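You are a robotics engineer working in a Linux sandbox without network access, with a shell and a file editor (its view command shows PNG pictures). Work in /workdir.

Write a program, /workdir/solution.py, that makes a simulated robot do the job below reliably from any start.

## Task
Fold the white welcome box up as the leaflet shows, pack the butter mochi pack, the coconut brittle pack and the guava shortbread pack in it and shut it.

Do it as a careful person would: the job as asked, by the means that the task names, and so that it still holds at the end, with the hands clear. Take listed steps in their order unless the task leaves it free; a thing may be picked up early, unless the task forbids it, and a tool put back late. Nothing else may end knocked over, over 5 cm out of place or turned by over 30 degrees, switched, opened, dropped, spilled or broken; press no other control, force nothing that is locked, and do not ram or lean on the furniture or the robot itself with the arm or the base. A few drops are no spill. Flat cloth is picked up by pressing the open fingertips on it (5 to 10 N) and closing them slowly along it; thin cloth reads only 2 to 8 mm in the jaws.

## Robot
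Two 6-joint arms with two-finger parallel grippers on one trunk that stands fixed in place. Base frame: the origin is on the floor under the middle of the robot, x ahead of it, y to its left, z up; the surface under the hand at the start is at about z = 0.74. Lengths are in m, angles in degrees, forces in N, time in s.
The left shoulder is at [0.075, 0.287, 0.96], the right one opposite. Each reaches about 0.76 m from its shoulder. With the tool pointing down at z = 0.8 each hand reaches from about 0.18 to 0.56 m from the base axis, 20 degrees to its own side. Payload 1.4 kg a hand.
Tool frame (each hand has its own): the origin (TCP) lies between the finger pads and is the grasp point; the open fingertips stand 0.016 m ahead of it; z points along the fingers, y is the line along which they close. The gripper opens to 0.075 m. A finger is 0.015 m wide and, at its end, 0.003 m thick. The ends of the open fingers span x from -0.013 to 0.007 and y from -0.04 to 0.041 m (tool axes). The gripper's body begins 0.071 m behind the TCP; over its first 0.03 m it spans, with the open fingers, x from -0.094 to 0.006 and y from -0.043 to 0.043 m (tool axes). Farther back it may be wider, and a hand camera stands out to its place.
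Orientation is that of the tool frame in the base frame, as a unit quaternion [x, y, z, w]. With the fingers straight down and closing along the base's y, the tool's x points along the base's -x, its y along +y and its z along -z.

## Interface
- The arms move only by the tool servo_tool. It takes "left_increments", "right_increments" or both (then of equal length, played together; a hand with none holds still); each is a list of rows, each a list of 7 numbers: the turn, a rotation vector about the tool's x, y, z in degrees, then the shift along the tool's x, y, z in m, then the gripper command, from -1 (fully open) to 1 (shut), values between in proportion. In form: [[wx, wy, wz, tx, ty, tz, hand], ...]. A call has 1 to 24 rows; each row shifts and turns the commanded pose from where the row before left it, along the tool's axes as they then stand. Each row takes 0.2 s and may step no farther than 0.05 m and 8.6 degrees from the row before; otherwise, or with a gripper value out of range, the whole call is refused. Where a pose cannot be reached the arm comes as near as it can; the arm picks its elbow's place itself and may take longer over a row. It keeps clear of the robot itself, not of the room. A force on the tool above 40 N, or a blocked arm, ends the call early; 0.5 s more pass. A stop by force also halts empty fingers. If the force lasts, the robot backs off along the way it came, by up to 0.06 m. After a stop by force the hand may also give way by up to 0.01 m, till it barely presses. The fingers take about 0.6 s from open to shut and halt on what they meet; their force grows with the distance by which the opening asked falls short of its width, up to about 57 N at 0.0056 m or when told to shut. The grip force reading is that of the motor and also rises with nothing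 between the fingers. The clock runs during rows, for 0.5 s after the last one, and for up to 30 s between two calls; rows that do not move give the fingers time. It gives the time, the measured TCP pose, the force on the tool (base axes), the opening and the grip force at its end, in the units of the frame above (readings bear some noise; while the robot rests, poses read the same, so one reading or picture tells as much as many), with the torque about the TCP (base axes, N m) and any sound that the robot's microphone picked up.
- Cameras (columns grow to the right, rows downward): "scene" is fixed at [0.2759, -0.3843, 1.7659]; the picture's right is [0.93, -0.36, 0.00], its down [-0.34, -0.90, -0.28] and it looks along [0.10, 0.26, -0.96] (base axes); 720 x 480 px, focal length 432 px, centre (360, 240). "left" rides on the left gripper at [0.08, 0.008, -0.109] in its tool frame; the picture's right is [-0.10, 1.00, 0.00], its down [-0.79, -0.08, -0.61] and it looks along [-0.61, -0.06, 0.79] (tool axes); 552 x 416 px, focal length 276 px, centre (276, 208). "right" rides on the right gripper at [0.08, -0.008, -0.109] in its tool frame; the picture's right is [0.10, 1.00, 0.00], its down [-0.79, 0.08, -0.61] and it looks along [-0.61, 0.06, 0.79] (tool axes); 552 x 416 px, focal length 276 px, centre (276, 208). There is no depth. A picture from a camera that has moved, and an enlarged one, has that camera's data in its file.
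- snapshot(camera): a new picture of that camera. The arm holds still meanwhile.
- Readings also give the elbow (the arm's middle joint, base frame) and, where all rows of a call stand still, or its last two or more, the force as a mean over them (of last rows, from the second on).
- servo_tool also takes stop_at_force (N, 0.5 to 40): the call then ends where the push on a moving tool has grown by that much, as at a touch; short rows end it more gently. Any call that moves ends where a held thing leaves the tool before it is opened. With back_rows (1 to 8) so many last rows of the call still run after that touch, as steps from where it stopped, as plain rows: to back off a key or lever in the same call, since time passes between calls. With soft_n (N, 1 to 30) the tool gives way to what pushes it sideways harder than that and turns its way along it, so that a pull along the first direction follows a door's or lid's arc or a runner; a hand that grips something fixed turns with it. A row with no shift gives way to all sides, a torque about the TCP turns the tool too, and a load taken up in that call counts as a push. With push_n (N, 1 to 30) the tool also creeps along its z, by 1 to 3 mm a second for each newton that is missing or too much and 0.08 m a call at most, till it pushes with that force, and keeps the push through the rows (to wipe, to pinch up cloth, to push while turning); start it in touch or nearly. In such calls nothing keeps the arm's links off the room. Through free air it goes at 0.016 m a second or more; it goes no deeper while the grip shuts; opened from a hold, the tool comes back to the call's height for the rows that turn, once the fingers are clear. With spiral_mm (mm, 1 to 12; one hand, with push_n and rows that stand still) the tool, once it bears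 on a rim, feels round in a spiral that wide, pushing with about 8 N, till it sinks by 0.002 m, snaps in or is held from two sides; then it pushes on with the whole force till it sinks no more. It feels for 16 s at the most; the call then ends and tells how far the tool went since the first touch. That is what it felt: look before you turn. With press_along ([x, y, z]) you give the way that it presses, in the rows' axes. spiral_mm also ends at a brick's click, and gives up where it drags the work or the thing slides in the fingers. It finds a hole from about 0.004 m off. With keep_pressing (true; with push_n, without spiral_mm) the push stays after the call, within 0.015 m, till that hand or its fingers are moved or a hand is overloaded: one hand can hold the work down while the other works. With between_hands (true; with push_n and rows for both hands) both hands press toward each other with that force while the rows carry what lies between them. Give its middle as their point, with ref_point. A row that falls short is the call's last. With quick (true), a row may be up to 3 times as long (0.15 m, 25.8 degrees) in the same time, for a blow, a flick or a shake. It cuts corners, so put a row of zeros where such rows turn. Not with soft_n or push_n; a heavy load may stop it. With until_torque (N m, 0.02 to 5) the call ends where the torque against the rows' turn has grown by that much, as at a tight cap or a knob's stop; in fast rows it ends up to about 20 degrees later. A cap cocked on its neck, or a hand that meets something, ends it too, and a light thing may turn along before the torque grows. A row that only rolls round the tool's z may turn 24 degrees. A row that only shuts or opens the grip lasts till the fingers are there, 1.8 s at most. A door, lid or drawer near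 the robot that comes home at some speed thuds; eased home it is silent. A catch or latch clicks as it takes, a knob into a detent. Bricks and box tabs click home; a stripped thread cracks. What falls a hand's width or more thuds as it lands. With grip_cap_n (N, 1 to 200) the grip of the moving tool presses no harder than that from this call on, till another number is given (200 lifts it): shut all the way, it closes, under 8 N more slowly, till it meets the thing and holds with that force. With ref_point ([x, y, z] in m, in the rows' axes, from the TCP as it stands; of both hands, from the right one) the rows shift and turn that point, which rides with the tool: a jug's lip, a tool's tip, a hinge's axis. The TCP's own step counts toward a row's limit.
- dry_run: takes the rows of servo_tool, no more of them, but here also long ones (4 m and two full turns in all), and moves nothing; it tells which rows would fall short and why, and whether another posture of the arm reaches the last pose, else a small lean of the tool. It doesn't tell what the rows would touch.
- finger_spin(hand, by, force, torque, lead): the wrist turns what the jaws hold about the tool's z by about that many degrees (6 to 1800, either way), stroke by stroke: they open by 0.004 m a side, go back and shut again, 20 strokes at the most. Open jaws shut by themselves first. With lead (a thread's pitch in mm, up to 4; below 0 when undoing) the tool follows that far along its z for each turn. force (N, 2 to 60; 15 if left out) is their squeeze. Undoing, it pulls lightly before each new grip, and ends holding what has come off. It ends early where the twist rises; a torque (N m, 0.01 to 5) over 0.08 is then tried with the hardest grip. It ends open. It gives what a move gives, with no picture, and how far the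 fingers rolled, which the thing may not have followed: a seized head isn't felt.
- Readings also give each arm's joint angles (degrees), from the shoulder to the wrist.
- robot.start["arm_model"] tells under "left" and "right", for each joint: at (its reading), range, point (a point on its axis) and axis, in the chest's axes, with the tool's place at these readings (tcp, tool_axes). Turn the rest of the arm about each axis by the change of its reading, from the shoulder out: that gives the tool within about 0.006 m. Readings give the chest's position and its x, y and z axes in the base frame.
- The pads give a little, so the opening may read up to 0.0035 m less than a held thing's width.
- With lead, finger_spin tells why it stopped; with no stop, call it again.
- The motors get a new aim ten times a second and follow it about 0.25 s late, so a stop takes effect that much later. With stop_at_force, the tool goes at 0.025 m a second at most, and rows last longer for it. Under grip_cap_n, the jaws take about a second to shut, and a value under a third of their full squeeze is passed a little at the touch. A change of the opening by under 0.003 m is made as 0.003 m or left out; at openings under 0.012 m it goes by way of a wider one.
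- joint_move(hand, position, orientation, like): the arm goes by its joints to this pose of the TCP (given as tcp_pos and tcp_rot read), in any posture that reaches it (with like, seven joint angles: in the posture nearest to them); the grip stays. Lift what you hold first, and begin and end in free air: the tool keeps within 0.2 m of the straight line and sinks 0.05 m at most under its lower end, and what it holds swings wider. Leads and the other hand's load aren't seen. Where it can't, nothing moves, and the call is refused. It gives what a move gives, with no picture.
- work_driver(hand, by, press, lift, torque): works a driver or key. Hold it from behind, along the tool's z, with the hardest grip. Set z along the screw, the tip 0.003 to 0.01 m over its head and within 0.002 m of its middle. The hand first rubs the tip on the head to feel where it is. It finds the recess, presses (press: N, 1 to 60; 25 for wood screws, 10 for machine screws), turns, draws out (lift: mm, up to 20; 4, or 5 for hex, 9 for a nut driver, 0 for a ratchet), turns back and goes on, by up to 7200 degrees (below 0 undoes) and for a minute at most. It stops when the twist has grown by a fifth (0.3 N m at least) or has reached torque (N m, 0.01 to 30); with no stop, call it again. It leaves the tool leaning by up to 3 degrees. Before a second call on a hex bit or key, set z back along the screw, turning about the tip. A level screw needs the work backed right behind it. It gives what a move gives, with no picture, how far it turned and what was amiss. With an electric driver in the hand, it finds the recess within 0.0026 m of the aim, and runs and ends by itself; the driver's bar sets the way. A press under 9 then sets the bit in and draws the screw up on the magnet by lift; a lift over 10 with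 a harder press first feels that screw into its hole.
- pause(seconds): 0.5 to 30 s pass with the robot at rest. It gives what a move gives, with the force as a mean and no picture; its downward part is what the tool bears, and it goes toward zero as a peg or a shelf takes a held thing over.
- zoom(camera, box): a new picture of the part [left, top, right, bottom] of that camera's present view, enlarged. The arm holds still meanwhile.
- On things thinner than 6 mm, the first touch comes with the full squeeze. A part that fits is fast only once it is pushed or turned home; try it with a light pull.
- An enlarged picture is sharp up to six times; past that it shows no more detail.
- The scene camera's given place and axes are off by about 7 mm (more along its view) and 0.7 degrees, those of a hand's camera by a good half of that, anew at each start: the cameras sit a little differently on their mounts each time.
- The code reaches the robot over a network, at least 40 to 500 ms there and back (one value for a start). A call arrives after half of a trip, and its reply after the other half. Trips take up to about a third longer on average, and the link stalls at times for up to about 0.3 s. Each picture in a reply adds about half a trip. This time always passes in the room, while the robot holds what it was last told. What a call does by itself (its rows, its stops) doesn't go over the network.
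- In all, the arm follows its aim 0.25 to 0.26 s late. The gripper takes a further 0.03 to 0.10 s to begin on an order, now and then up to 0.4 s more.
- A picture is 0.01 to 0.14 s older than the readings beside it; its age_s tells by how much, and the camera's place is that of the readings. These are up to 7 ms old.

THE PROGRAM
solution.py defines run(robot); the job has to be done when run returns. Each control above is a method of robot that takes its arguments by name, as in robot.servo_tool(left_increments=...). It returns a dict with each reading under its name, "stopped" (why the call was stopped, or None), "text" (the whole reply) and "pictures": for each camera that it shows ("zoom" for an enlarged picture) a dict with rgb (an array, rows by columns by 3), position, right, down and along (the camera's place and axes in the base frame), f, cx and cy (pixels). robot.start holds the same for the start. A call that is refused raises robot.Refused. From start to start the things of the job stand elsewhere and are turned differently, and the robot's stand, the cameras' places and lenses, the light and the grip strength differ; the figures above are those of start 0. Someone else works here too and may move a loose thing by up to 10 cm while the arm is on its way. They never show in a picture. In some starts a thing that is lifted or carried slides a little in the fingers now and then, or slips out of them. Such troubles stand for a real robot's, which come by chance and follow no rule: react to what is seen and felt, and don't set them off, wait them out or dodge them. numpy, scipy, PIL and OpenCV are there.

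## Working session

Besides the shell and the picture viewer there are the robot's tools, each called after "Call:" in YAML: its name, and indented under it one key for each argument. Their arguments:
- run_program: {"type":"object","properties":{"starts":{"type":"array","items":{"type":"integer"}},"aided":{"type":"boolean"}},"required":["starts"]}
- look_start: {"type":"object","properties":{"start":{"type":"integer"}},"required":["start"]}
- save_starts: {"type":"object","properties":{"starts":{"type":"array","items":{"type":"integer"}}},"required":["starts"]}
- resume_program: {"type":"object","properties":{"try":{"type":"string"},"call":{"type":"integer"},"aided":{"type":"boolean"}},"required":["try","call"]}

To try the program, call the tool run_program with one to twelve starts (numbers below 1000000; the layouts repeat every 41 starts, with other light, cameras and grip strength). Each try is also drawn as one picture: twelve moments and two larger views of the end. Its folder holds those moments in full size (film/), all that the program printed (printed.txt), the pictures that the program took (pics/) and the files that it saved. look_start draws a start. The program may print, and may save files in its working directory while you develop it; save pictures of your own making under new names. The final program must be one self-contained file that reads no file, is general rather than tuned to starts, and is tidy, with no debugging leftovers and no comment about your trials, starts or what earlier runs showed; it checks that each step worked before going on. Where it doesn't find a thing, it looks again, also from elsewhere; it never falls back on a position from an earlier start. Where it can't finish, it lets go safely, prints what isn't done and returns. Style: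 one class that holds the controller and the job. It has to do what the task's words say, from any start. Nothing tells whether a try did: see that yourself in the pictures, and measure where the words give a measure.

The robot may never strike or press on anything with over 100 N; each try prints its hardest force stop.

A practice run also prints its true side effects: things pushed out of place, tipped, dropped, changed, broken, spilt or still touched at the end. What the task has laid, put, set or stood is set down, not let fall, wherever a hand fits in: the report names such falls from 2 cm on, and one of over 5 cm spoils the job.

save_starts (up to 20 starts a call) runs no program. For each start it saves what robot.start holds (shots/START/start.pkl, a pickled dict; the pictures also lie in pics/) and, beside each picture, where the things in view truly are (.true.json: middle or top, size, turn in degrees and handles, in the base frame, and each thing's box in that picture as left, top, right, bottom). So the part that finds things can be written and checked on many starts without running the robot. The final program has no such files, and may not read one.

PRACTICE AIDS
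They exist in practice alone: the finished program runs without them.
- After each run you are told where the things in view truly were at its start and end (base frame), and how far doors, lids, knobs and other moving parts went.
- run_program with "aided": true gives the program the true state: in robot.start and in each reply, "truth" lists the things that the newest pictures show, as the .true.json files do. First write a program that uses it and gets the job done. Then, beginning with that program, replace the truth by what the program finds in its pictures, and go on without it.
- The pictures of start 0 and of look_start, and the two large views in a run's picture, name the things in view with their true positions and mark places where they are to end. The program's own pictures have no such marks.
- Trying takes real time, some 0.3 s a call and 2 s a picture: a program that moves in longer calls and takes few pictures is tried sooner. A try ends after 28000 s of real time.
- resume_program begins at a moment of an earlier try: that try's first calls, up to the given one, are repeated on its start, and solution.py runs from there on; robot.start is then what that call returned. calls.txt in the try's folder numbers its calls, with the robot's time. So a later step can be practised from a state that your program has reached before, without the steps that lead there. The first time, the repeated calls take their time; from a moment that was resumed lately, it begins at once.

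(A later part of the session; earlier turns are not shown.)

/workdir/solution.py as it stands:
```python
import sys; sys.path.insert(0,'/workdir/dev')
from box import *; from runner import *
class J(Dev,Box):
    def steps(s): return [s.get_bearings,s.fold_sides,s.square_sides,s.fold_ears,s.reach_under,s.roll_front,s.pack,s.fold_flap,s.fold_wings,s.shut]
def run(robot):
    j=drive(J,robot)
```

```bash
cd /workdir && cp dev/final.py solution.py && cp dev/final.py dev/final_v10.py && sed -n 1,420p solution.py
```

```text
"""Fold the welcome box, pack the three packs in it and shut it."""
import itertools

import cv2
import numpy as np
from scipy.optimize import least_squares
from scipy.spatial.transform import Rotation

HANDS = ("left", "right")
UP = np.array([0.0, 0.0, 1.0])
MM = 0.001
TABLE = 0.74
CARD = 3.0                       # thickness of the card, mm
TIP = 0.016                      # the fingertips stand this far ahead of the TCP
JOINTS = [0, 1, 3, 4, 5, 6]      # the readings that belong to real joints
STIFFNESS = np.array([350.0, 400.0, 300.0, 20.0, 22.0, 20.0])   # N m per radian

# Creases of the blank in its own frame (mm; y from the front wall to the lid):
# parent panel, a point on the crease, direction to the free edge, depth of the panel.
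CREASES = {
    "right side": ("base", (86.5, 0), (1, 0), 47.5),
    "left side": ("base", (-86.5, 0), (-1, 0), 47.5),
    "right front ear": ("right side", (110, -88.3), (0, -1), 60),
    "left front ear": ("left side", (-110, -88.3), (0, -1), 60),
    "right back ear": ("right side", (110, 88.3), (0, 1), 55),
    "left back ear": ("left side", (-110, 88.3), (0, 1), 55),
    "front wall": ("base", (0, -91.5), (0, -1), 48.2),
    "wall top": ("front wall", (0, -139.7), (0, -1), 6.7),
    "inner wall": ("wall top", (0, -146.4), (0, -1), 46),
    "back wall": ("base", (0, 91.5), (0, 1), 48.1),
    "lid": ("back wall", (0, 139.6), (0, 1), 172.7),
    "right lid wing": ("lid", (82.2, 225), (1, 0), 39.4),
    "left lid wing": ("lid", (-82.2, 225), (-1, 0), 39.4),
    "lid flap": ("lid", (0, 312.3), (0, 1), 39.4),
}
PANELS = ["base", *CREASES]

# Corners of the panels and of the slots on the blank's right half; the left half mirrors them.
CORNERS = {
    "base": [(86.5, -91.5), (86.5, 91.5)],
    "side": [(86.5, -88.3), (134, -88.3), (134, 88.3), (86.5, 88.3)],
    "front ear": [(89.5, -88.3), (89.5, -148.2), (122, -148.2), (131.8, -128.5), (131.8, -88.3)],
    "back ear": [(89.5, 88.3), (131.8, 88.3), (131.8, 123.5), (122, 143.2), (89.5, 143.2)],
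    "front wall": [(86.5, -139.7), (86.5, -91.5)],
    "wall top": [(83.7, -146.4), (83.7, -139.7)],
    "inner wall": [(30.5, -192.5), (30.5, -195.5), (64.5, -195.5), (64.5, -192.5), (80.7, -192.5), (83.7, -146.4)],
    "back wall": [(86.5, 91.5), (86.5, 139.6)],
    "lid": [(82.2, 139.6), (82.2, 312.3)],
    "lid wing": [(82.2, 145.5), (90.5, 148), (99.5, 155.2), (109.5, 167.7), (121.6, 190), (121.6, 290), (82.2, 305)],
    "lid flap": [(77, 312.3), (65.7, 351.8)],
    "slot": [(28.8, -87.7), (28.8, -82.7), (65.8, -82.7), (65.8, -87.7)],
}

# The packs: size (mm), tint (logarithm of red and of blue over green) and the share of that tint which still counts.
PACKS = {
    "butter mochi pack": ((44, 115, 22), (0.15, -0.66), 0.5),
    "coconut brittle pack": ((40, 115, 18), (-0.45, 0.05), 0.3),
    "guava shortbread pack": ((42, 115, 20), (0.43, 0.15), 0.5),
}

# What may be amiss in an arm, as mean and spread: the joints' zeros (degrees), their sag (degrees per N m),
# and the shift (mm) and turn (degrees) of its camera on the mount.
FLAW_MEAN = np.r_[np.zeros(6), 0, 0.05, 0.12, 0.2, 0.6, 0, np.zeros(6)]
FLAW_SPREAD = np.r_[[1.5] * 6, 0.01, 0.03, 0.06, 0.2, 0.3, 0.01, [3] * 3, [0.35] * 3]
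STRETCHED = 26                   # with the elbow straighter than this, the force readings go wild
LEVEL = (0, 0)
TILTS = [LEVEL, (3, 0), (1.5, 2.6), (-1.5, 2.6), (-3, 0), (-1.5, -2.6), (1.5, -2.6)]   # of a camera not yet calibrated
FLAT = np.r_[10, 10, 4, [0.01] * len(CREASES)]


# -------------------------------------------------------------------- geometry

def unit(v):
    return np.asarray(v, float) / np.linalg.norm(v)


def spin(vector):
    """The rotation for a rotation vector in degrees."""
    return cv2.Rodrigues(np.radians(np.asarray(vector, float)))[0]


def spin_of(rot):
    return np.degrees(Rotation.from_matrix(rot).as_rotvec())


def turn(axis, degrees):
    return spin(unit(axis) * degrees)


def frame(z, x):
    """The orientation with this z axis and its x axis as near to x as can be."""
    z = unit(z)
    x = unit(x - z * (z @ x))
    return np.stack([x, np.cross(z, x), z], 1)


def sin(degrees):
    return np.sin(np.radians(degrees))


def cos(degrees):
    return np.cos(np.radians(degrees))


def wrap(degrees):
    return (degrees + 180) % 360 - 180


def outline(name):
    side, _, rest = name.partition(" ")
    if side in HANDS:
        corners = np.array(CORNERS[rest], float)
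        return corners if side == "right" else corners[::-1] * [-1, 1]
    half = np.array(CORNERS[name], float)
    return np.vstack([half, half[::-1] * [-1, 1]])


def chain(name):
    """The creases between the base and this panel."""
    return [] if name == "base" else chain(CREASES[name][0]) + [name]


def carried(creases):
    """Which of the panels turn with these creases."""
    return np.array([any(crease in chain(name) for crease in creases) for name in PANELS])


def layout(shape):
    """Rotation and shift (mm, base frame) of each panel for a shape: x, y, yaw and the angles of the creases."""
    poses = {"base": (turn(UP, shape[2]), np.r_[shape[:2], TABLE / MM])}
    for (name, (parent, point, outward, _)), angle in zip(CREASES.items(), shape[3:]):
        rot, shift = poses[parent]
        fold, hinge = turn((outward[1], -outward[0], 0), angle), np.array([*point, CARD / 2])
        poses[name] = rot @ fold, shift + rot @ (hinge - fold @ hinge)
    return np.array([pose[0] for pose in poses.values()]), np.array([pose[1] for pose in poses.values()])


def rim_points(gap=5.0):
    """Points along the rims of the panels: their panel, place, way out of the card and crease (-1: a cut edge)."""
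    rows = []
    for name, corners in [(name, outline(name)) for name in PANELS] + [("base", outline(h + " slot")) for h in HANDS]:
        hinges = [(k, *crease[1:3]) for k, (child, crease) in enumerate(CREASES.items()) if name in (child, crease[0])]
        for a, b in zip(corners, np.roll(corners, -1, 0)):
            count, out = int(np.linalg.norm(b - a) / gap), unit([b[1] - a[1], a[0] - b[0]])
            for i in range(count):
                point = a + (b - a) * (i + 0.5) / count
                on = [k for k, pin, way in hinges if abs((point - pin) @ way) < 0.5 and abs(out @ way) > 0.99]
                rows.append((PANELS.index(name), *point + 0.35 * out, *out, max(on + [-1])))
    rows = np.array(rows, float)
    return rows[:, 0].astype(int), rows[:, 1:3], rows[:, 3:5], rows[:, 5].astype(int)


def hull_lines(name):
    hull = cv2.convexHull(outline(name).astype(np.float32))[:, 0].astype(float)
    out = np.array([unit((b[1] - a[1], a[0] - b[0])) for a, b in zip(hull, np.roll(hull, -1, 0))])
    return out, np.sum(out * hull, 1)


RIM_PANEL, RIM_PLACE, RIM_OUT, RIM_CREASE = rim_points()
HULLS = [hull_lines(name) for name in PANELS]
CARRIED = np.array([carried([crease]) for crease in CREASES]).T


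# -------------------------------------------------------------------- pictures (lengths in mm)

def make_view(picture, gripper):
    """A picture's brightness and blueness, the parts of it that the dark robot hides, and its camera."""
    rgb = cv2.GaussianBlur(np.array(picture["rgb"], np.float32), (0, 0), 0.8) + 6
    light, blue = np.log(rgb.mean(2)), np.log(2 * rgb[..., 2] / (rgb[..., 0] + rgb[..., 1]))
    dark = (light < np.percentile(light, 85) - 0.9).astype(np.uint8)
    blind = cv2.dilate(cv2.morphologyEx(dark, cv2.MORPH_OPEN, np.ones((7, 7))), np.ones((3, 3)))
    if gripper:
        blind[300:] = 1
    axes = np.array([picture[key] for key in ("right", "down", "along")]).T
    return dict(rgb=rgb, light=light, blue=blue, blind=blind, f=float(picture["f"]),
                middle=np.array([picture["cx"], picture["cy"]]) - 0.5,
                eye=np.array(picture["position"]) / MM, rot=Rotation.from_matrix(axes).as_matrix())


def displaced(view, error):
    """The view with its camera shifted and turned about its pivot."""
    rot = spin(error[3:])
    return {**view, "eye": view["pivot"] + error[:3] + rot @ (view["eye"] - view["pivot"]),
            "rot": rot @ view["rot"], "pivot": view["pivot"] + error[:3]}


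def pixels(view, points):
    local = (points - view["eye"]) @ view["rot"]
    return view["middle"] + view["f"] * local[..., :2] / np.maximum(local[..., 2:], 1)


def sample(image, at, outside=None):
    at = at.astype(np.float32)
    if outside is None:
        return cv2.remap(image, at[..., 0], at[..., 1], cv2.INTER_LINEAR, borderMode=cv2.BORDER_REPLICATE)
    return cv2.remap(image, at[..., 0], at[..., 1], cv2.INTER_NEAREST, borderValue=outside)


def crossings(rots, shifts, eye, points):
    """For each panel and point: how far beyond the point the line of sight meets the panel (nan: nowhere)."""
    beyond = np.full((len(rots), len(points)), np.nan)
    length = np.linalg.norm(points - eye, axis=1)
    for k, (rot, shift, (out, limit)) in enumerate(zip(rots, shifts, HULLS)):
        start, ray = (eye - shift) @ rot, (points - eye) @ rot
        share = (CARD * (start[2] > CARD / 2) - start[2]) / (ray[:, 2] + 1e-9)
        inside = np.all((start[:2] + share[:, None] * ray[:, :2]) @ out.T < limit, 1) & (share > 0)
        beyond[k, inside] = ((share - 1) * length)[inside]
    return beyond


def rims(view, shape, panels=None, anywhere=False):
    """The rim points of these panels that no other panel hides, with their places and normals in the picture."""
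    rots, shifts = layout(shape)
    inner = np.einsum("ki,ki->k", view["eye"] - shifts, rots[:, :, 2]) > CARD / 2
    wanted = (RIM_CREASE < 0) | (shape[3:][RIM_CREASE] > 35) & ~inner[RIM_PANEL]
    index = np.flatnonzero(wanted & (True if panels is None else panels[RIM_PANEL]))
    own = RIM_PANEL[index]
    points = np.einsum("nij,nj->ni", rots[own], np.c_[RIM_PLACE[index], CARD * inner[own]]) + shifts[own]
    out = np.einsum("nij,nj->ni", rots[own][:, :, :2], RIM_OUT[index])
    at = pixels(view, points)
    tangent = pixels(view, points + np.cross(rots[own][:, :, 2], out)) - at
    scale = np.linalg.norm(tangent, axis=1) + 1e-9
    normal = tangent[:, ::-1] * [1, -1] / scale[:, None]
    facing = np.sum(normal * (pixels(view, points + out) - at), 1)
    rim = dict(panel=own, points=points, at=at, normal=normal * np.sign(facing)[:, None], weight=np.minimum(scale, 1))
    keep = ((points - view["eye"]) @ view["rot"][:, 2] > 30) & (np.abs(facing) > 0.05 * scale)
    if not anywhere:
        keep &= np.all((at > 4) & (at < np.array(view["blind"].shape[::-1]) - 5), 1)
        keep[keep] = view["blind"][tuple((at - 4 * rim["normal"])[keep].round().astype(int).T[::-1])] == 0
    rim = {key: value[keep] for key, value in rim.items()}
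    others = np.arange(len(PANELS))[:, None] != rim["panel"]
    beside = rim["points"] + 2 * rim["normal"] @ view["rot"][:, :2].T
    rim["backed"] = np.any(others & (crossings(rots, shifts, view["eye"], beside) > -4), 0)
    keep = ~np.any(others & (crossings(rots, shifts, view["eye"], rim["points"]) < -1), 0)
    return {key: value[keep] for key, value in rim.items()}


def rim_likeness(light, blue, backed):
    """How plainly these steps in brightness and blueness show the white card's rim; 1 is just plain."""
    return np.maximum(blue, 0) / 0.03 + np.where(backed, np.abs(light), np.maximum(light, -0.3 * light)) / 0.1


def squash(likeness):
    return likeness ** 2 / (1 + likeness ** 2)


def matches(view, rim, reach):
    """For each rim point: how many pixels outward the picture shows a rim, and how well that fits (0 to 1)."""
    offsets, normal = np.arange(-reach, reach + 0.1, 0.5), rim["normal"][:, None]
    if not len(normal):
        return np.zeros(0), np.zeros(0)
    grid = rim["at"][:, None] + normal * offsets[:, None]
    steps = [sum(sign * sample(view[channel], grid + side * normal[..., ::-1] * [1, -1] - 1.2 * sign * normal)
                 for side in (-2, 0, 2) for sign in (1, -1)) / 3 for channel in ("light", "blue")]
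    likeness = rim_likeness(*steps, rim["backed"][:, None])
    peak = (likeness >= np.roll(likeness, 1, 1)) & (likeness > np.roll(likeness, -1, 1)) & (abs(offsets) < reach)
    peak &= sample(view["blind"], grid - 4 * normal, 1) == 0
    merit = squash(likeness) * peak * np.exp(-0.5 * (offsets / (0.6 * reach)) ** 2)
    return offsets[merit.argmax(1)], merit.max(1)


def agreement(view, shape, panels=None):
    """How many rim points of these panels the picture bears out, and how many are in view."""
    rim = rims(view, shape, panels)
    return matches(view, rim, 4)[1] @ rim["weight"], rim["weight"].sum()


def breadth(view, shape, name):
    """How broad a panel shows in the picture, in pixels. Seen edge-on, one line passes for all its rims."""
    rot, shift = (part[PANELS.index(name)] for part in layout(shape))
    return min(cv2.minAreaRect(pixels(view, np.insert(outline(name), 2, 0, 1) @ rot.T + shift).astype(np.float32))[1])


def slopes(view, shape, rim):
    """Pixels across each rim point per unit of the shape, and per unit of the camera's error."""
    rots, shifts = layout(shape)
    points = rim["points"]
    local = (points - view["eye"]) @ view["rot"]
    pull = np.c_[rim["normal"], -np.sum(rim["normal"] * local[:, :2], 1) / local[:, 2]]
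    pull = view["f"] * pull / local[:, 2:] @ view["rot"].T
    axes = np.einsum("kij,kj->ki", rots[1:], [(c[2][1], -c[2][0], 0) for c in CREASES.values()])
    pins = np.einsum("kij,kj->ki", rots[1:], [(*c[1], CARD / 2) for c in CREASES.values()]) + shifts[1:]
    folds = np.einsum("nki,ni->nk", np.cross(axes, points[:, None] - pins), pull) * CARRIED[rim["panel"]]
    yaw = np.sum(np.cross(UP, points - shifts[0]) * pull, 1)
    return np.c_[pull[:, :2], np.radians(np.c_[yaw, folds]), -pull, np.radians(np.cross(pull, points - view["pivot"]))]


def refine(view, shape, spread, reaches=(8, 6, 4, 3, 3), panels=None):
    """Moves the box and the camera, each within its spread, till the rims lie on those in the picture.

    Gives the shape, the view with its camera put right, and the information matrix of both."""
    prior, stiffness = np.r_[shape, np.zeros(6)], np.r_[spread, view["spread"]] ** -2.0
    x = prior.copy()
    for reach in reaches:
        seen = displaced(view, x[-6:])
        rim = rims(seen, x[:-6], panels)
        rows, (gaps, merit) = slopes(seen, x[:-6], rim), matches(seen, rim, reach)
        step, width = np.zeros(len(x)), reach / 2
        for _ in range(6):
            trust = 0.3 * merit ** 2 * rim["weight"] / (1 + ((gaps - rows @ step) / width) ** 2) ** 2
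            information = np.diag(stiffness) + rows.T @ (rows * trust[:, None])
            step = np.linalg.solve(information, stiffness * (prior - x) + rows.T @ (trust * gaps))
            width = max(1.2, 0.7 * width)
        x += step
    return x[:-6], displaced(view, x[-6:]), information


def rim_maps(view, slack):
    """For 16 directions: how much each pixel, give or take the slack, looks like a rim that faces that way."""
    light, blue = (np.stack(np.gradient(view[channel])[::-1], -1) * -2.4 for channel in ("light", "blue"))
    maps, blind = [], cv2.dilate(view["blind"], np.ones((7, 7)))
    for angle in np.arange(16) * 22.5:
        normal, tangent = np.float32([cos(angle), sin(angle)]), np.float32([-sin(angle), cos(angle)])
        likeness = (rim_likeness(light @ normal, blue @ normal, False)
                    - 1.5 * rim_likeness(light @ tangent, np.abs(blue @ tangent), True))
        score = squash(np.maximum(cv2.blur(likeness, (3, 3)), 0)) * (blind == 0)
        score = cv2.blur(cv2.dilate(score, np.ones((2 * slack + 1,) * 2)), (slack | 1,) * 2)
        score -= np.where(blind, score, cv2.blur(score, (41, 41)))
        maps.append(np.pad(score[1:-1, 1:-1], 1))
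    return np.array(maps)


def search(view, shape, reach, swing, gap, panels=None, count=3):
    """The best few shapes among those with the box shifted and turned this far, tried on a grid."""
    xs, ys = (np.arange(-r, r + 0.1, gap) for r in np.broadcast_to(reach, 2))
    grid = np.stack(np.meshgrid(xs, ys, [0.0], indexing="ij"), -1).reshape(-1, 3)
    yaws = shape[2] + np.linspace(-swing, swing, 2 * int(np.ceil(swing / (0.4 * gap))) + 1)
    scores = np.zeros((len(yaws), len(grid)))
    maps = rim_maps(view, int(np.ceil(0.5 * gap * view["f"] / np.linalg.norm(view["eye"] - [*shape[:2], TABLE / MM]))))
    for score, yaw in zip(scores, yaws):
        rim = {key: value[::3] for key, value in rims(view, np.r_[shape[:2], yaw, shape[3:]], panels, True).items()}
        way = np.round(np.degrees(np.arctan2(*rim["normal"].T[::-1])) / 22.5).astype(int) % 16
        at = np.clip(pixels(view, rim["points"] + grid[:, None]), 0, np.array(maps.shape[:0:-1]) - 1).round().astype(int)
        score += maps[way, at[..., 1], at[..., 0]] @ rim["weight"]
    shapes = []
    for _ in range(count):
        i, k = np.unravel_index(scores.argmax(), scores.shape)
        shapes.append(np.r_[shape[:2] + grid[k, :2], yaws[i], shape[3:]])
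        scores[max(i - 2, 0):i + 3, np.linalg.norm(grid - grid[k], axis=1) < 2.5 * gap] = -np.inf
    return shapes


def fingertip(light, near):
    """The pixel of the tip of the dark finger that points up the picture near this place."""
    x, y = np.round(near).astype(int)
    patch = cv2.resize(np.exp(light[y - 24:y + 26, x - 24:x + 25]), None, fx=4, fy=4, interpolation=cv2.INTER_CUBIC)
    level = (np.percentile(patch[-16:], 10) + np.median(patch[:80])) / 2
    label = cv2.connectedComponents((patch < level).astype(np.uint8))[1]
    rows, columns = np.nonzero(label == np.bincount(label[-1], label[-1] > 0).argmax())
    return np.array([x - 24 + (columns[rows < rows.min() + 14].mean() - 1.5) / 4, y - 24 + (rows.min() - 2) / 4])


def pack_corners(name, place):
    """The corners (mm) of a pack that lies at this place: x, y and the direction of its length."""
    width, length, height = PACKS[name][0]
    corners = [(x * length / 2, y * width / 2, z) for z in (0, height) for x, y in ((1, 1), (-1, 1), (-1, -1), (1, -1))]
    return corners @ turn(UP, place[2]).T + [*place[:2], TABLE / MM + CARD / 3]


def outside(corners, points):
    """How far the points lie outside the convex hull of these corners, in the plane."""
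    hull = corners[cv2.convexHull(corners.astype(np.float32), returnPoints=False)[:, 0]]
    out = (np.roll(hull, -1, 0) - hull)[:, ::-1] * [1, -1]
    out /= np.linalg.norm(out, axis=1)[:, None] + 1e-9
    return np.max(points @ out.T - np.sum(out * hull, 1), 1)


def find_pack(view, name):
    """The place of a pack on the desk or in the box, and how well its outline fits the picture (0 to 1)."""
    (_, _, height), tint, least = PACKS[name]
    chroma = np.log(view["rgb"][..., ::2] / view["rgb"][..., 1:2])
    chroma -= np.median(chroma[view["light"] > np.percentile(view["light"], 70)], 0)
    along, across = np.moveaxis(chroma @ np.array([tint, (-tint[1], tint[0])]).T / np.dot(tint, tint), -1, 0)
    mask = ((along > least) & (np.abs(across) < 0.1 + 0.3 * along)).astype(np.uint8)
    mask = cv2.morphologyEx(cv2.medianBlur(mask, 3), cv2.MORPH_CLOSE, np.ones((5, 5)))
    best = None, 0.0
    for contour in cv2.findContours(mask, cv2.RETR_EXTERNAL, cv2.CHAIN_APPROX_NONE)[0]:
        if len(contour) < 40:
            continue
        seen = cv2.fillConvexPoly(np.zeros_like(mask), cv2.convexHull(contour), 1)
        edge = cv2.findContours(seen, cv2.RETR_EXTERNAL, cv2.CHAIN_APPROX_NONE)[0][0][:, 0].astype(float)
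        rays = np.c_[(edge - view["middle"]) / view["f"], np.ones(len(edge))] @ view["rot"].T
        ground = view["eye"] + rays * (TABLE / MM + 0.7 * height - view["eye"][2]) / np.minimum(rays[:, 2:], -0.05)
        middle, sides, yaw = cv2.minAreaRect(ground[:, :2].astype(np.float32))
        aslant = np.linalg.norm(middle - view["eye"][:2]) > 1.5 * (view["eye"][2] - TABLE / MM)
        if aslant or not (180 < middle[0] < 730 and -420 < middle[1] < 400 and 25 < min(sides) and 50 < max(sides) < 190):
            continue

        def gaps(place):
            """The coloured patch lies within the pack's outline, and fills it but for what is hidden or printed."""
            beyond = outside(pixels(view, pack_corners(name, place)), edge) + 0.4
            return np.r_[np.where(beyond > 0, 2, 0.7) * beyond, (place[:2] - middle) / 30]

        place = least_squares(gaps, [*middle, yaw + 90 * (sides[1] > sides[0])], loss="cauchy", f_scale=2).x
        hull = cv2.convexHull(pixels(view, pack_corners(name, place)).astype(np.float32))
        fitted = cv2.fillConvexPoly(np.zeros_like(mask), hull.round().astype(np.int32), 1)
        share = np.sum(seen & fitted) / (max(cv2.contourArea(hull), fitted.sum()) + np.sum(seen > fitted))
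        if share > best[1]:
            best = place, share
    return best


# -------------------------------------------------------------------- the gripper

def finger_points():
    """Points on the two shut fingers, in the tool's axes, from the middle of their tips."""
    back = np.arange(0, 0.07, 0.002)
    return np.array([(x, side * (0.003 + 0.21 * b), -b) for b in back
                     for x in (0.007, -0.008 - 0.7 * b) for side in (-1, 1)])


def gripper_points(opening):
    """Points on the gripper and its camera (mm), in the tool's axes, from the middle of the fingertips."""
    fingers = [(x, side * (opening / 2 + 3 + 0.21 * b), -b) for b in range(0, 90, 3)
               for x in np.linspace(7, -10 - 0.9 * b, 5) for side in (-1, 1)]
    return np.array(fingers + [(x, y, -112) for x in range(40, 101, 5) for y in (-22, 22)])


def pack_pose(place, grip, up=0.0):
    """The tool's pose for a pack at this place; the grip is its pitch, its lean and its shift along the pack."""
```

Call:
run_program:
  starts: [100,101,102,103,104,105,106,107,108,109,110,111]

```text
start 100: the program ran to its end; ended at 2192 s after 1388 calls; force stops 0; side effects: none; picture: runs/118_start100/film.png
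truly, at the start (base frame, m): white welcome box middle [0.485, -0.26, 0.741], turned 156.0 degrees; butter mochi pack middle [0.436, 0.08, 0.751], turned -96.0 degrees; white welcome box inside top [0.484, -0.262, 0.743], turned 156.0 degrees; coconut brittle pack middle [0.638, 0.009, 0.749], turned 23.0 degrees; guava shortbread pack middle [0.444, -0.001, 0.75], turned 90.0 degrees; white welcome box right side middle [0.384, -0.215, 0.741], turned to 0.0 degrees (shut 90.0, open 0.0); white welcome box right back ear middle [0.337, -0.32, 0.741], turned to 0.0 degrees (shut 90.0, open 0.0); white welcome box back wall middle [0.437, -0.366, 0.741], turned to -0.0 degrees (shut 90.0, open 0.0); white welcome box right front ear middle [0.432, -0.108, 0.741], turned to -0.0 degrees (shut 90.0, open 0.0); white welcome box right lid wing middle [0.299, -0.428, 0.741], turned to 0.0 degrees (shut 90.0, open 0.0); white welcome box front wall middle [0.532, -0.154, 0.741], turned to -0.0 degrees (shut 90.0, open 0.0); white welcome box lid middle [0.392, -0.466, 0.741], turned to 0.0 degrees (shut 90.0, open 0.0); white welcome box wall top middle [0.543, -0.129, 0.741], turned to -0.0 degrees (shut 90.0, open 0.0); white welcome box left side middle [0.586, -0.305, 0.741], turned to 0.0 degrees (shut 90.0, open 0.0); white welcome box left back ear middle [0.538, -0.41, 0.741], turned to 0.0 degrees (shut 90.0, open 0.0); white welcome box inner wall middle [0.554, -0.105, 0.741], turned to 0.0 degrees (shut 90.0, open 0.0)
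truly, at the end (base frame, m): white welcome box middle [0.443, -0.131, 0.741], turned -180.0 degrees; butter mochi pack middle [0.443, -0.085, 0.754], turned -90.0 degrees; white welcome box inside top [0.443, -0.133, 0.743], turned -180.0 degrees; coconut brittle pack middle [0.443, -0.129, 0.752], turned 90.0 degrees; guava shortbread pack middle [0.441, -0.18, 0.753], turned 90.0 degrees; white welcome box right back ear middle [0.383, -0.22, 0.766], turned to 89.4 degrees (shut 90.0, open 0.0); white welcome box back wall middle [0.443, -0.223, 0.766], turned to 87.5 degrees (shut 90.0, open 0.0); white welcome box right lid wing middle [0.362, -0.136, 0.767], turned to 94.4 degrees (shut 90.0, open 0.0); white welcome box right side middle [0.356, -0.131, 0.766], turned to 89.6 degrees (shut 90.0, open 0.0); white welcome box left back ear middle [0.502, -0.219, 0.765], turned to 89.4 degrees (shut 90.0, open 0.0); white welcome box lid middle [0.443, -0.138, 0.786], turned to 94.6 degrees (shut 90.0, open 0.0); white welcome box left lid wing middle [0.524, -0.135, 0.767], turned to 92.8 degrees (shut 90.0, open 0.0); white welcome box left side middle [0.529, -0.131, 0.766], turned to 90.4 degrees (shut 90.0, open 0.0)
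truly, parts that move: white welcome box right side turns from 90 (shut) to 0 (open) degrees: 0 at the start, 0 to 160.2 on the way, 89.6 at the end; white welcome box right back ear turns from 90 (shut) to 0 (open) degrees: 0 at the start, -76.5 to 156.6 on the way, 89.4 at the end; white welcome box back wall turns from 90 (shut) to 0 (open) degrees: -0 at the start, -0.6 to 90.5 on the way, 87.5 at the end; white welcome box right front ear turns from 90 (shut) to 0 (open) degrees: -0 at the start, -76.5 to 157.3 on the way, 89.6 at the end; white welcome box right lid wing turns from 90 (shut) to 0 (open) degrees: 0 at the start, 0 to 164.4 on the way, 94.4 at the end; white welcome box front wall turns from 90 (shut) to 0 (open) degrees: -0 at the start, -0 to 90.8 on the way, 89.4 at the end; white welcome box lid turns from 90 (shut) to 0 (open) degrees: 0 at the start, -0.9 to 94.7 on the way, 94.6 at the end; white welcome box wall top turns from 90 (shut) to 0 (open) degrees: -0 at the start, -0 to 98.2 on the way, 93.5 at the end
The box is folded, packed and shut.

start 101: the program ran to its end; ended at 2937 s after 1602 calls; force stops 3, the hardest at 46 N; side effects: none; picture: runs/118_start101/film.png
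truly, at the start (base frame, m): white welcome box middle [0.424, -0.077, 0.741], turned -165.0 degrees; butter mochi pack middle [0.336, 0.244, 0.751], turned -109.0 degrees; white welcome box inside top [0.424, -0.078, 0.743], turned -165.0 degrees; coconut brittle pack middle [0.468, 0.259, 0.749], turned 150.0 degrees; guava shortbread pack middle [0.439, 0.164, 0.75], turned 90.0 degrees; white welcome box right front ear middle [0.287, 0.009, 0.741], turned to -0.0 degrees (shut 90.0, open 0.0); white welcome box right side middle [0.317, -0.105, 0.741], turned to 0.0 degrees (shut 90.0, open 0.0); white welcome box front wall middle [0.394, 0.035, 0.741], turned to -0.0 degrees (shut 90.0, open 0.0); white welcome box wall top middle [0.387, 0.062, 0.741], turned to -0.0 degrees (shut 90.0, open 0.0); white welcome box inner wall middle [0.381, 0.088, 0.741], turned to 0.0 degrees (shut 90.0, open 0.0); white welcome box right back ear middle [0.346, -0.216, 0.741], turned to 0.0 degrees (shut 90.0, open 0.0); white welcome box back wall middle [0.453, -0.189, 0.741], turned to -0.0 degrees (shut 90.0, open 0.0); white welcome box left front ear middle [0.501, 0.065, 0.741], turned to -0.0 degrees (shut 90.0, open 0.0); white welcome box left side middle [0.531, -0.049, 0.741], turned to 0.0 degrees (shut 90.0, open 0.0); white welcome box right lid wing middle [0.384, -0.324, 0.741], turned to 0.0 degrees (shut 90.0, open 0.0); white welcome box left back ear middle [0.56, -0.16, 0.741], turned to 0.0 degrees (shut 90.0, open 0.0)
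truly, at the end (base frame, m): white welcome box middle [0.461, 0.035, 0.741], turned 172.0 degrees; butter mochi pack middle [0.472, 0.08, 0.754], turned -101.0 degrees; guava shortbread pack middle [0.455, -0.019, 0.753], turned 82.0 degrees; white welcome box right front ear middle [0.417, 0.13, 0.766], turned to 89.6 degrees (shut 90.0, open 0.0); red syrup bottle middle [0.56, -0.515, 0.803], turned -94.0 degrees; white welcome box wall top middle [0.474, 0.122, 0.79], turned to 87.3 degrees (shut 90.0, open 0.0); white welcome box lid flap middle [0.473, 0.114, 0.791], turned to 90.6 degrees (shut 90.0, open 0.0); blue syrup bottle middle [0.56, -0.597, 0.803], turned -87.0 degrees; white welcome box front wall middle [0.474, 0.126, 0.766], turned to 89.4 degrees (shut 90.0, open 0.0); white welcome box inner wall middle [0.473, 0.119, 0.766], turned to 91.9 degrees (shut 90.0, open 0.0); white welcome box right lid wing middle [0.379, 0.044, 0.782], turned to 87.6 degrees (shut 90.0, open 0.0); white welcome box right side middle [0.375, 0.047, 0.766], turned to 89.1 degrees (shut 90.0, open 0.0); yellow syrup bottle middle [0.56, -0.679, 0.803], turned -84.0 degrees
truly, parts that move: white welcome box right front ear turns from 90 (shut) to 0 (open) degrees: -0 at the start, -76.5 to 156.9 on the way, 89.6 at the end; white welcome box right side turns from 90 (shut) to 0 (open) degrees: 0 at the start, 0 to 160.2 on the way, 89.1 at the end; white welcome box front wall turns from 90 (shut) to 0 (open) degrees: -0 at the start, -0 to 90.6 on the way, 89.4 at the end; white welcome box wall top turns from 90 (shut) to 0 (open) degrees: -0 at the start, -0 to 97.7 on the way, 87.3 at the end; white welcome box inner wall turns from 90 (shut) to 0 (open)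 degrees: 0 at the start, 0 to 109.4 on the way, 91.9 at the end; white welcome box right back ear turns from 90 (shut) to 0 (open) degrees: 0 at the start, -76.5 to 157.3 on the way, 89.4 at the end; white welcome box back wall turns from 90 (shut) to 0 (open) degrees: -0 at the start, -0.3 to 91 on the way, 86.8 at the end; white welcome box left front ear turns from 90 (shut) to 0 (open) degrees: -0 at the start, -78.9 to 158.6 on the way, 89.6 at the end
Not done: shutting it (the lid would not stay shut).

start 102: the program ran to its end; ended at 1271 s after 757 calls; force stops 0; side effects: none; picture: runs/118_start102/film.png
truly, at the start (base frame, m): white welcome box middle [0.484, -0.152, 0.741], turned 175.0 degrees; butter mochi pack middle [0.387, 0.194, 0.751], turned -122.0 degrees; white welcome box inside top [0.484, -0.154, 0.743], turned 175.0 degrees; coconut brittle pack middle [0.597, 0.211, 0.749], turned -13.0 degrees; guava shortbread pack middle [0.512, 0.182, 0.75], turned -169.0 degrees; white welcome box right side middle [0.374, -0.141, 0.741], turned to 0.0 degrees (shut 90.0, open 0.0); white welcome box right front ear middle [0.385, -0.025, 0.741], turned to -0.0 degrees (shut 90.0, open 0.0); white welcome box right back ear middle [0.363, -0.256, 0.741], turned to 0.0 degrees (shut 90.0, open 0.0); white welcome box front wall middle [0.495, -0.037, 0.741], turned to -0.0 degrees (shut 90.0, open 0.0); white welcome box wall top middle [0.498, -0.009, 0.741], turned to -0.0 degrees (shut 90.0, open 0.0); white welcome box inner wall middle [0.5, 0.017, 0.741], turned to 0.0 degrees (shut 90.0, open 0.0); white welcome box back wall middle [0.473, -0.267, 0.741], turned to -0.0 degrees (shut 90.0, open 0.0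); white welcome box right lid wing middle [0.362, -0.371, 0.741], turned to 0.0 degrees (shut 90.0, open 0.0); white welcome box left side middle [0.594, -0.162, 0.741], turned to 0.0 degrees (shut 90.0, open 0.0); white welcome box left front ear middle [0.605, -0.045, 0.741], turned to -0.0 degrees (shut 90.0, open 0.0); white welcome box lid middle [0.463, -0.377, 0.741], turned to 0.0 degrees (shut 90.0, open 0.0)
truly, at the end (base frame, m): white welcome box middle [0.507, -0.132, 0.741], turned 176.0 degrees; butter mochi pack middle [0.387, 0.194, 0.751], turned -122.0 degrees; white welcome box inside top [0.507, -0.134, 0.743], turned 176.0 degrees; coconut brittle pack middle [0.597, 0.211, 0.749], turned -13.0 degrees; guava shortbread pack middle [0.512, 0.182, 0.75], turned -169.0 degrees; white welcome box right lid wing middle [0.39, -0.354, 0.742], turned to 0.0 degrees (shut 90.0, open 0.0); white welcome box right back ear middle [0.395, -0.24, 0.758], turned to -1.6 degrees (shut 90.0, open 0.0); white welcome box lid flap middle [0.484, -0.463, 0.742], turned to 0.0 degrees (shut 90.0, open 0.0); white welcome box lid middle [0.491, -0.358, 0.741], turned to 0.0 degrees (shut 90.0, open 0.0); white welcome box back wall middle [0.499, -0.247, 0.741], turned to -0.0 degrees (shut 90.0, open 0.0); red syrup bottle middle [0.56, -0.565, 0.803], turned -94.0 degrees; white welcome box right side middle [0.404, -0.125, 0.759], turned to 45.9 degrees (shut 90.0, open 0.0); white welcome box left lid wing middle [0.591, -0.368, 0.742], turned to 0.0 degrees (shut 90.0, open 0.0); blue syrup bottle middle [0.56, -0.647, 0.803], turned -87.0 degrees
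truly, parts that move: white welcome box right side turns from 90 (shut) to 0 (open) degrees: 0 at the start, 0 to 80 on the way, 45.9 at the end; white welcome box right front ear turns from 90 (shut) to 0 (open) degrees: -0 at the start, -0 to 0.1 on the way, 0 at the end; white welcome box right back ear turns from 90 (shut) to 0 (open) degrees: 0 at the start, -13.4 to 0 on the way, -1.6 at the end; white welcome box front wall turns from 90 (shut) to 0 (open) degrees: -0 at the start, -0 to 0.1 on the way, 0 at the end; white welcome box wall top turns from 90 (shut) to 0 (open) degrees: -0 at the start, -0 to -0 on the way, -0 at the end; white welcome box inner wall turns from 90 (shut) to 0 (open) degrees: 0 at the start, 0 to 0 on the way, -0 at the end; white welcome box back wall turns from 90 (shut) to 0 (open) degrees: -0 at the start, -0 to -0 on the way, -0 at the end; white welcome box right lid wing turns from 90 (shut) to 0 (open) degrees: 0 at the start, 0 to 0 on the way, 0 at the end
Not done: folding the box up, packing it, shutting it (the right side would not fold up).

start 103: the program ran to its end; ended at 2189 s after 1434 calls; force stops 2, the hardest at 40 N; side effects: none; picture: runs/118_start103/film.png
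truly, at the start (base frame, m): white welcome box middle [0.527, -0.195, 0.741], turned 147.0 degrees; butter mochi pack middle [0.412, 0.106, 0.751], turned 120.0 degrees; white welcome box inside top [0.526, -0.197, 0.743], turned 147.0 degrees; coconut brittle pack middle [0.661, 0.133, 0.749], turned -173.0 degrees; guava shortbread pack middle [0.554, 0.091, 0.75], turned -95.0 degrees; white welcome box right back ear middle [0.372, -0.232, 0.742], turned to 0.0 degrees (shut 90.0, open 0.0); white welcome box right side middle [0.434, -0.135, 0.741], turned to 0.0 degrees (shut 90.0, open 0.0); white welcome box back wall middle [0.464, -0.293, 0.742], turned to 0.0 degrees (shut 90.0, open 0.0); white welcome box right lid wing middle [0.318, -0.334, 0.741], turned to 0.0 degrees (shut 90.0, open 0.0); white welcome box right front ear middle [0.498, -0.037, 0.741], turned to -0.0 degrees (shut 90.0, open 0.0); white welcome box lid middle [0.404, -0.386, 0.741], turned to -0.0 degrees (shut 90.0, open 0.0); white welcome box front wall middle [0.59, -0.098, 0.741], turned to 0.0 degrees (shut 90.0, open 0.0); white welcome box wall top middle [0.604, -0.075, 0.741], turned to 0.0 degrees (shut 90.0, open 0.0); white welcome box left back ear middle [0.557, -0.352, 0.741], turned to 0.0 degrees (shut 90.0, open 0.0); white welcome box left side middle [0.62, -0.255, 0.741], turned to -0.0 degrees (shut 90.0, open 0.0); white welcome box inner wall middle [0.619, -0.052, 0.741], turned to 0.0 degrees (shut 90.0, open 0.0)
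truly, at the end (base frame, m): white welcome box middle [0.428, -0.084, 0.741], turned 178.0 degrees; butter mochi pack middle [0.429, -0.04, 0.754], turned 88.0 degrees; white welcome box inside top [0.428, -0.085, 0.743], turned 178.0 degrees; coconut brittle pack middle [0.434, -0.086, 0.752], turned -93.0 degrees; guava shortbread pack middle [0.431, -0.135, 0.753], turned -91.0 degrees; white welcome box right back ear middle [0.366, -0.17, 0.766], turned to 89.5 degrees (shut 90.0, open 0.0); white welcome box back wall middle [0.426, -0.176, 0.766], turned to 87.5 degrees (shut 90.0, open 0.0); white welcome box left back ear middle [0.485, -0.174, 0.765], turned to 89.5 degrees (shut 90.0, open 0.0); white welcome box right lid wing middle [0.348, -0.086, 0.77], turned to 96.9 degrees (shut 90.0, open 0.0); white welcome box right side middle [0.342, -0.081, 0.766], turned to 89.5 degrees (shut 90.0, open 0.0); white welcome box lid middle [0.428, -0.091, 0.788], turned to 93.4 degrees (shut 90.0, open 0.0); red syrup bottle middle [0.61, -0.615, 0.803], turned -94.0 degrees
truly, parts that move: white welcome box right back ear turns from 90 (shut) to 0 (open) degrees: 0 at the start, -78.2 to 160.6 on the way, 89.5 at the end; white welcome box right side turns from 90 (shut) to 0 (open) degrees: 0 at the start, 0 to 160.8 on the way, 89.5 at the end; white welcome box back wall turns from 90 (shut) to 0 (open) degrees: 0 at the start, -0.3 to 90.5 on the way, 87.5 at the end; white welcome box right lid wing turns from 90 (shut) to 0 (open) degrees: 0 at the start, 0 to 169.8 on the way, 96.9 at the end; white welcome box right front ear turns from 90 (shut) to 0 (open) degrees: -0 at the start, -78.3 to 155.1 on the way, 89.6 at the end; white welcome box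 lid turns from 90 (shut) to 0 (open) degrees: -0 at the start, -4.9 to 93.4 on the way, 93.4 at the end; white welcome box front wall turns from 90 (shut) to 0 (open) degrees: 0 at the start, -0.4 to 91 on the way, 89.4 at the end; white welcome box wall top turns from 90 (shut) to 0 (open) degrees: 0 at the start, -0.1 to 98.4 on the way, 93 at the end
The box is folded, packed and shut.

start 104: the program ran to its end; ended at 2412 s after 1523 calls; force stops 7, the hardest at 76 N; side effects: torch leaflet was pushed out of place; picture: runs/118_start104/film.png
truly, at the start (base frame, m): white welcome box middle [0.369, -0.179, 0.741], turned 158.0 degrees; butter mochi pack middle [0.285, 0.102, 0.751], turned 82.0 degrees; white welcome box inside top [0.368, -0.18, 0.743], turned 158.0 degrees; coconut brittle pack middle [0.504, 0.176, 0.749], turned -98.0 degrees; guava shortbread pack middle [0.516, 0.092, 0.75], turned -87.0 degrees; white welcome box right side middle [0.267, -0.136, 0.741], turned to 0.0 degrees (shut 90.0, open 0.0); white welcome box right front ear middle [0.312, -0.028, 0.741], turned to -0.0 degrees (shut 90.0, open 0.0); white welcome box front wall middle [0.413, -0.072, 0.741], turned to -0.0 degrees (shut 90.0, open 0.0); white welcome box wall top middle [0.424, -0.046, 0.741], turned to -0.0 degrees (shut 90.0, open 0.0); white welcome box right back ear middle [0.223, -0.243, 0.741], turned to 0.0 degrees (shut 90.0, open 0.0); white welcome box back wall middle [0.325, -0.286, 0.741], turned to -0.0 degrees (shut 90.0, open 0.0); white welcome box inner wall middle [0.434, -0.021, 0.741], turned to 0.0 degrees (shut 90.0, open 0.0); white welcome box left side middle [0.471, -0.221, 0.741], turned to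 0.0 degrees (shut 90.0, open 0.0); white welcome box left front ear middle [0.516, -0.112, 0.741], turned to -0.0 degrees (shut 90.0, open 0.0); white welcome box left back ear middle [0.427, -0.327, 0.741], turned to 0.0 degrees (shut 90.0, open 0.0); white welcome box right lid wing middle [0.188, -0.352, 0.741], turned to 0.0 degrees (shut 90.0, open 0.0)
truly, at the end (base frame, m): white welcome box middle [0.468, -0.068, 0.741], turned -177.0 degrees; butter mochi pack middle [0.455, -0.023, 0.754], turned 96.0 degrees; white welcome box inside top [0.468, -0.069, 0.743], turned -177.0 degrees; coconut brittle pack middle [0.46, -0.071, 0.752], turned -86.0 degrees; guava shortbread pack middle [0.463, -0.119, 0.753], turned -88.0 degrees; red syrup bottle middle [0.51, -0.615, 0.803], turned -94.0 degrees; white welcome box right back ear middle [0.413, -0.159, 0.766], turned to 89.4 degrees (shut 90.0, open 0.0); white welcome box back wall middle [0.472, -0.16, 0.766], turned to 87.4 degrees (shut 90.0, open 0.0); blue syrup bottle middle [0.51, -0.697, 0.803], turned -87.0 degrees; white welcome box right lid wing middle [0.388, -0.076, 0.77], turned to 96.6 degrees (shut 90.0, open 0.0); white welcome box right side middle [0.381, -0.072, 0.766], turned to 89.6 degrees (shut 90.0, open 0.0); white welcome box left back ear middle [0.532, -0.153, 0.765], turned to 89.5 degrees (shut 90.0, open 0.0); white welcome box lid middle [0.468, -0.075, 0.789], turned to 93.1 degrees (shut 90.0, open 0.0)
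truly, parts that move: white welcome box right side turns from 90 (shut) to 0 (open) degrees: 0 at the start, 0 to 160.1 on the way, 89.6 at the end; white welcome box right front ear turns from 90 (shut) to 0 (open) degrees: -0 at the start, -76.1 to 156.6 on the way, 89.6 at the end; white welcome box front wall turns from 90 (shut) to 0 (open) degrees: -0 at the start, -0 to 90.9 on the way, 89.4 at the end; white welcome box wall top turns from 90 (shut) to 0 (open) degrees: -0 at the start, -0.1 to 98.3 on the way, 93.7 at the end; white welcome box right back ear turns from 90 (shut) to 0 (open) degrees: 0 at the start, -76.1 to 154.8 on the way, 89.4 at the end; white welcome box back wall turns from 90 (shut) to 0 (open) degrees: -0 at the start, -0.6 to 90.5 on the way, 87.4 at the end; white welcome box inner wall turns from 90 (shut) to 0 (open) degrees: 0 at the start, -0.1 to 109.7 on the way, 85.4 at the end; white welcome box left side turns from 90 (shut) to 0 (open) degrees: 0 at the start, 0 to 160.5 on the way, 90 at the end
The box is folded, packed and shut.

start 105: the program ran to its end; ended at 2260 s after 1428 calls; force stops 3, the hardest at 43 N; side effects: none; picture: runs/118_start105/film.png
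truly, at the start (base frame, m): white welcome box middle [0.451, -0.177, 0.741], turned 161.0 degrees; butter mochi pack middle [0.471, 0.194, 0.751], turned -88.0 degrees; white welcome box inside top [0.451, -0.179, 0.743], turned 161.0 degrees; coconut brittle pack middle [0.605, 0.181, 0.749], turned 66.0 degrees; guava shortbread pack middle [0.415, 0.12, 0.75], turned -81.0 degrees; white welcome box right side middle [0.347, -0.141, 0.741], turned to 0.0 degrees (shut 90.0, open 0.0); white welcome box right back ear middle [0.309, -0.249, 0.741], turned to 0.0 degrees (shut 90.0, open 0.0); white welcome box back wall middle [0.413, -0.287, 0.741], turned to -0.0 degrees (shut 90.0, open 0.0); white welcome box right front ear middle [0.386, -0.03, 0.741], turned to -0.0 degrees (shut 90.0, open 0.0); white welcome box front wall middle [0.49, -0.068, 0.741], turned to -0.0 degrees (shut 90.0, open 0.0); white welcome box wall top middle [0.499, -0.042, 0.741], turned to -0.0 degrees (shut 90.0, open 0.0); white welcome box right lid wing middle [0.28, -0.36, 0.741], turned to 0.0 degrees (shut 90.0, open 0.0); white welcome box left side middle [0.555, -0.214, 0.741], turned to 0.0 degrees (shut 90.0, open 0.0); white welcome box lid middle [0.376, -0.391, 0.741], turned to 0.0 degrees (shut 90.0, open 0.0); white welcome box inner wall middle [0.508, -0.017, 0.741], turned to -0.0 degrees (shut 90.0, open 0.0); white welcome box left back ear middle [0.517, -0.323, 0.741], turned to 0.0 degrees (shut 90.0, open 0.0)
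truly, at the end (base frame, m): white welcome box middle [0.425, -0.091, 0.741], turned 178.0 degrees; butter mochi pack middle [0.426, -0.047, 0.754], turned -91.0 degrees; white welcome box inside top [0.425, -0.093, 0.743], turned 178.0 degrees; coconut brittle pack middle [0.428, -0.091, 0.752], turned 88.0 degrees; guava shortbread pack middle [0.422, -0.141, 0.753], turned -90.0 degrees; white welcome box right back ear middle [0.363, -0.178, 0.766], turned to 89.4 degrees (shut 90.0, open 0.0); white welcome box back wall middle [0.422, -0.184, 0.766], turned to 87.5 degrees (shut 90.0, open 0.0); white welcome box left back ear middle [0.482, -0.181, 0.765], turned to 89.5 degrees (shut 90.0, open 0.0); white welcome box right lid wing middle [0.345, -0.093, 0.767], turned to 96.4 degrees (shut 90.0, open 0.0); white welcome box right side middle [0.338, -0.089, 0.766], turned to 89.6 degrees (shut 90.0, open 0.0); white welcome box lid middle [0.425, -0.098, 0.786], turned to 94.6 degrees (shut 90.0, open 0.0)
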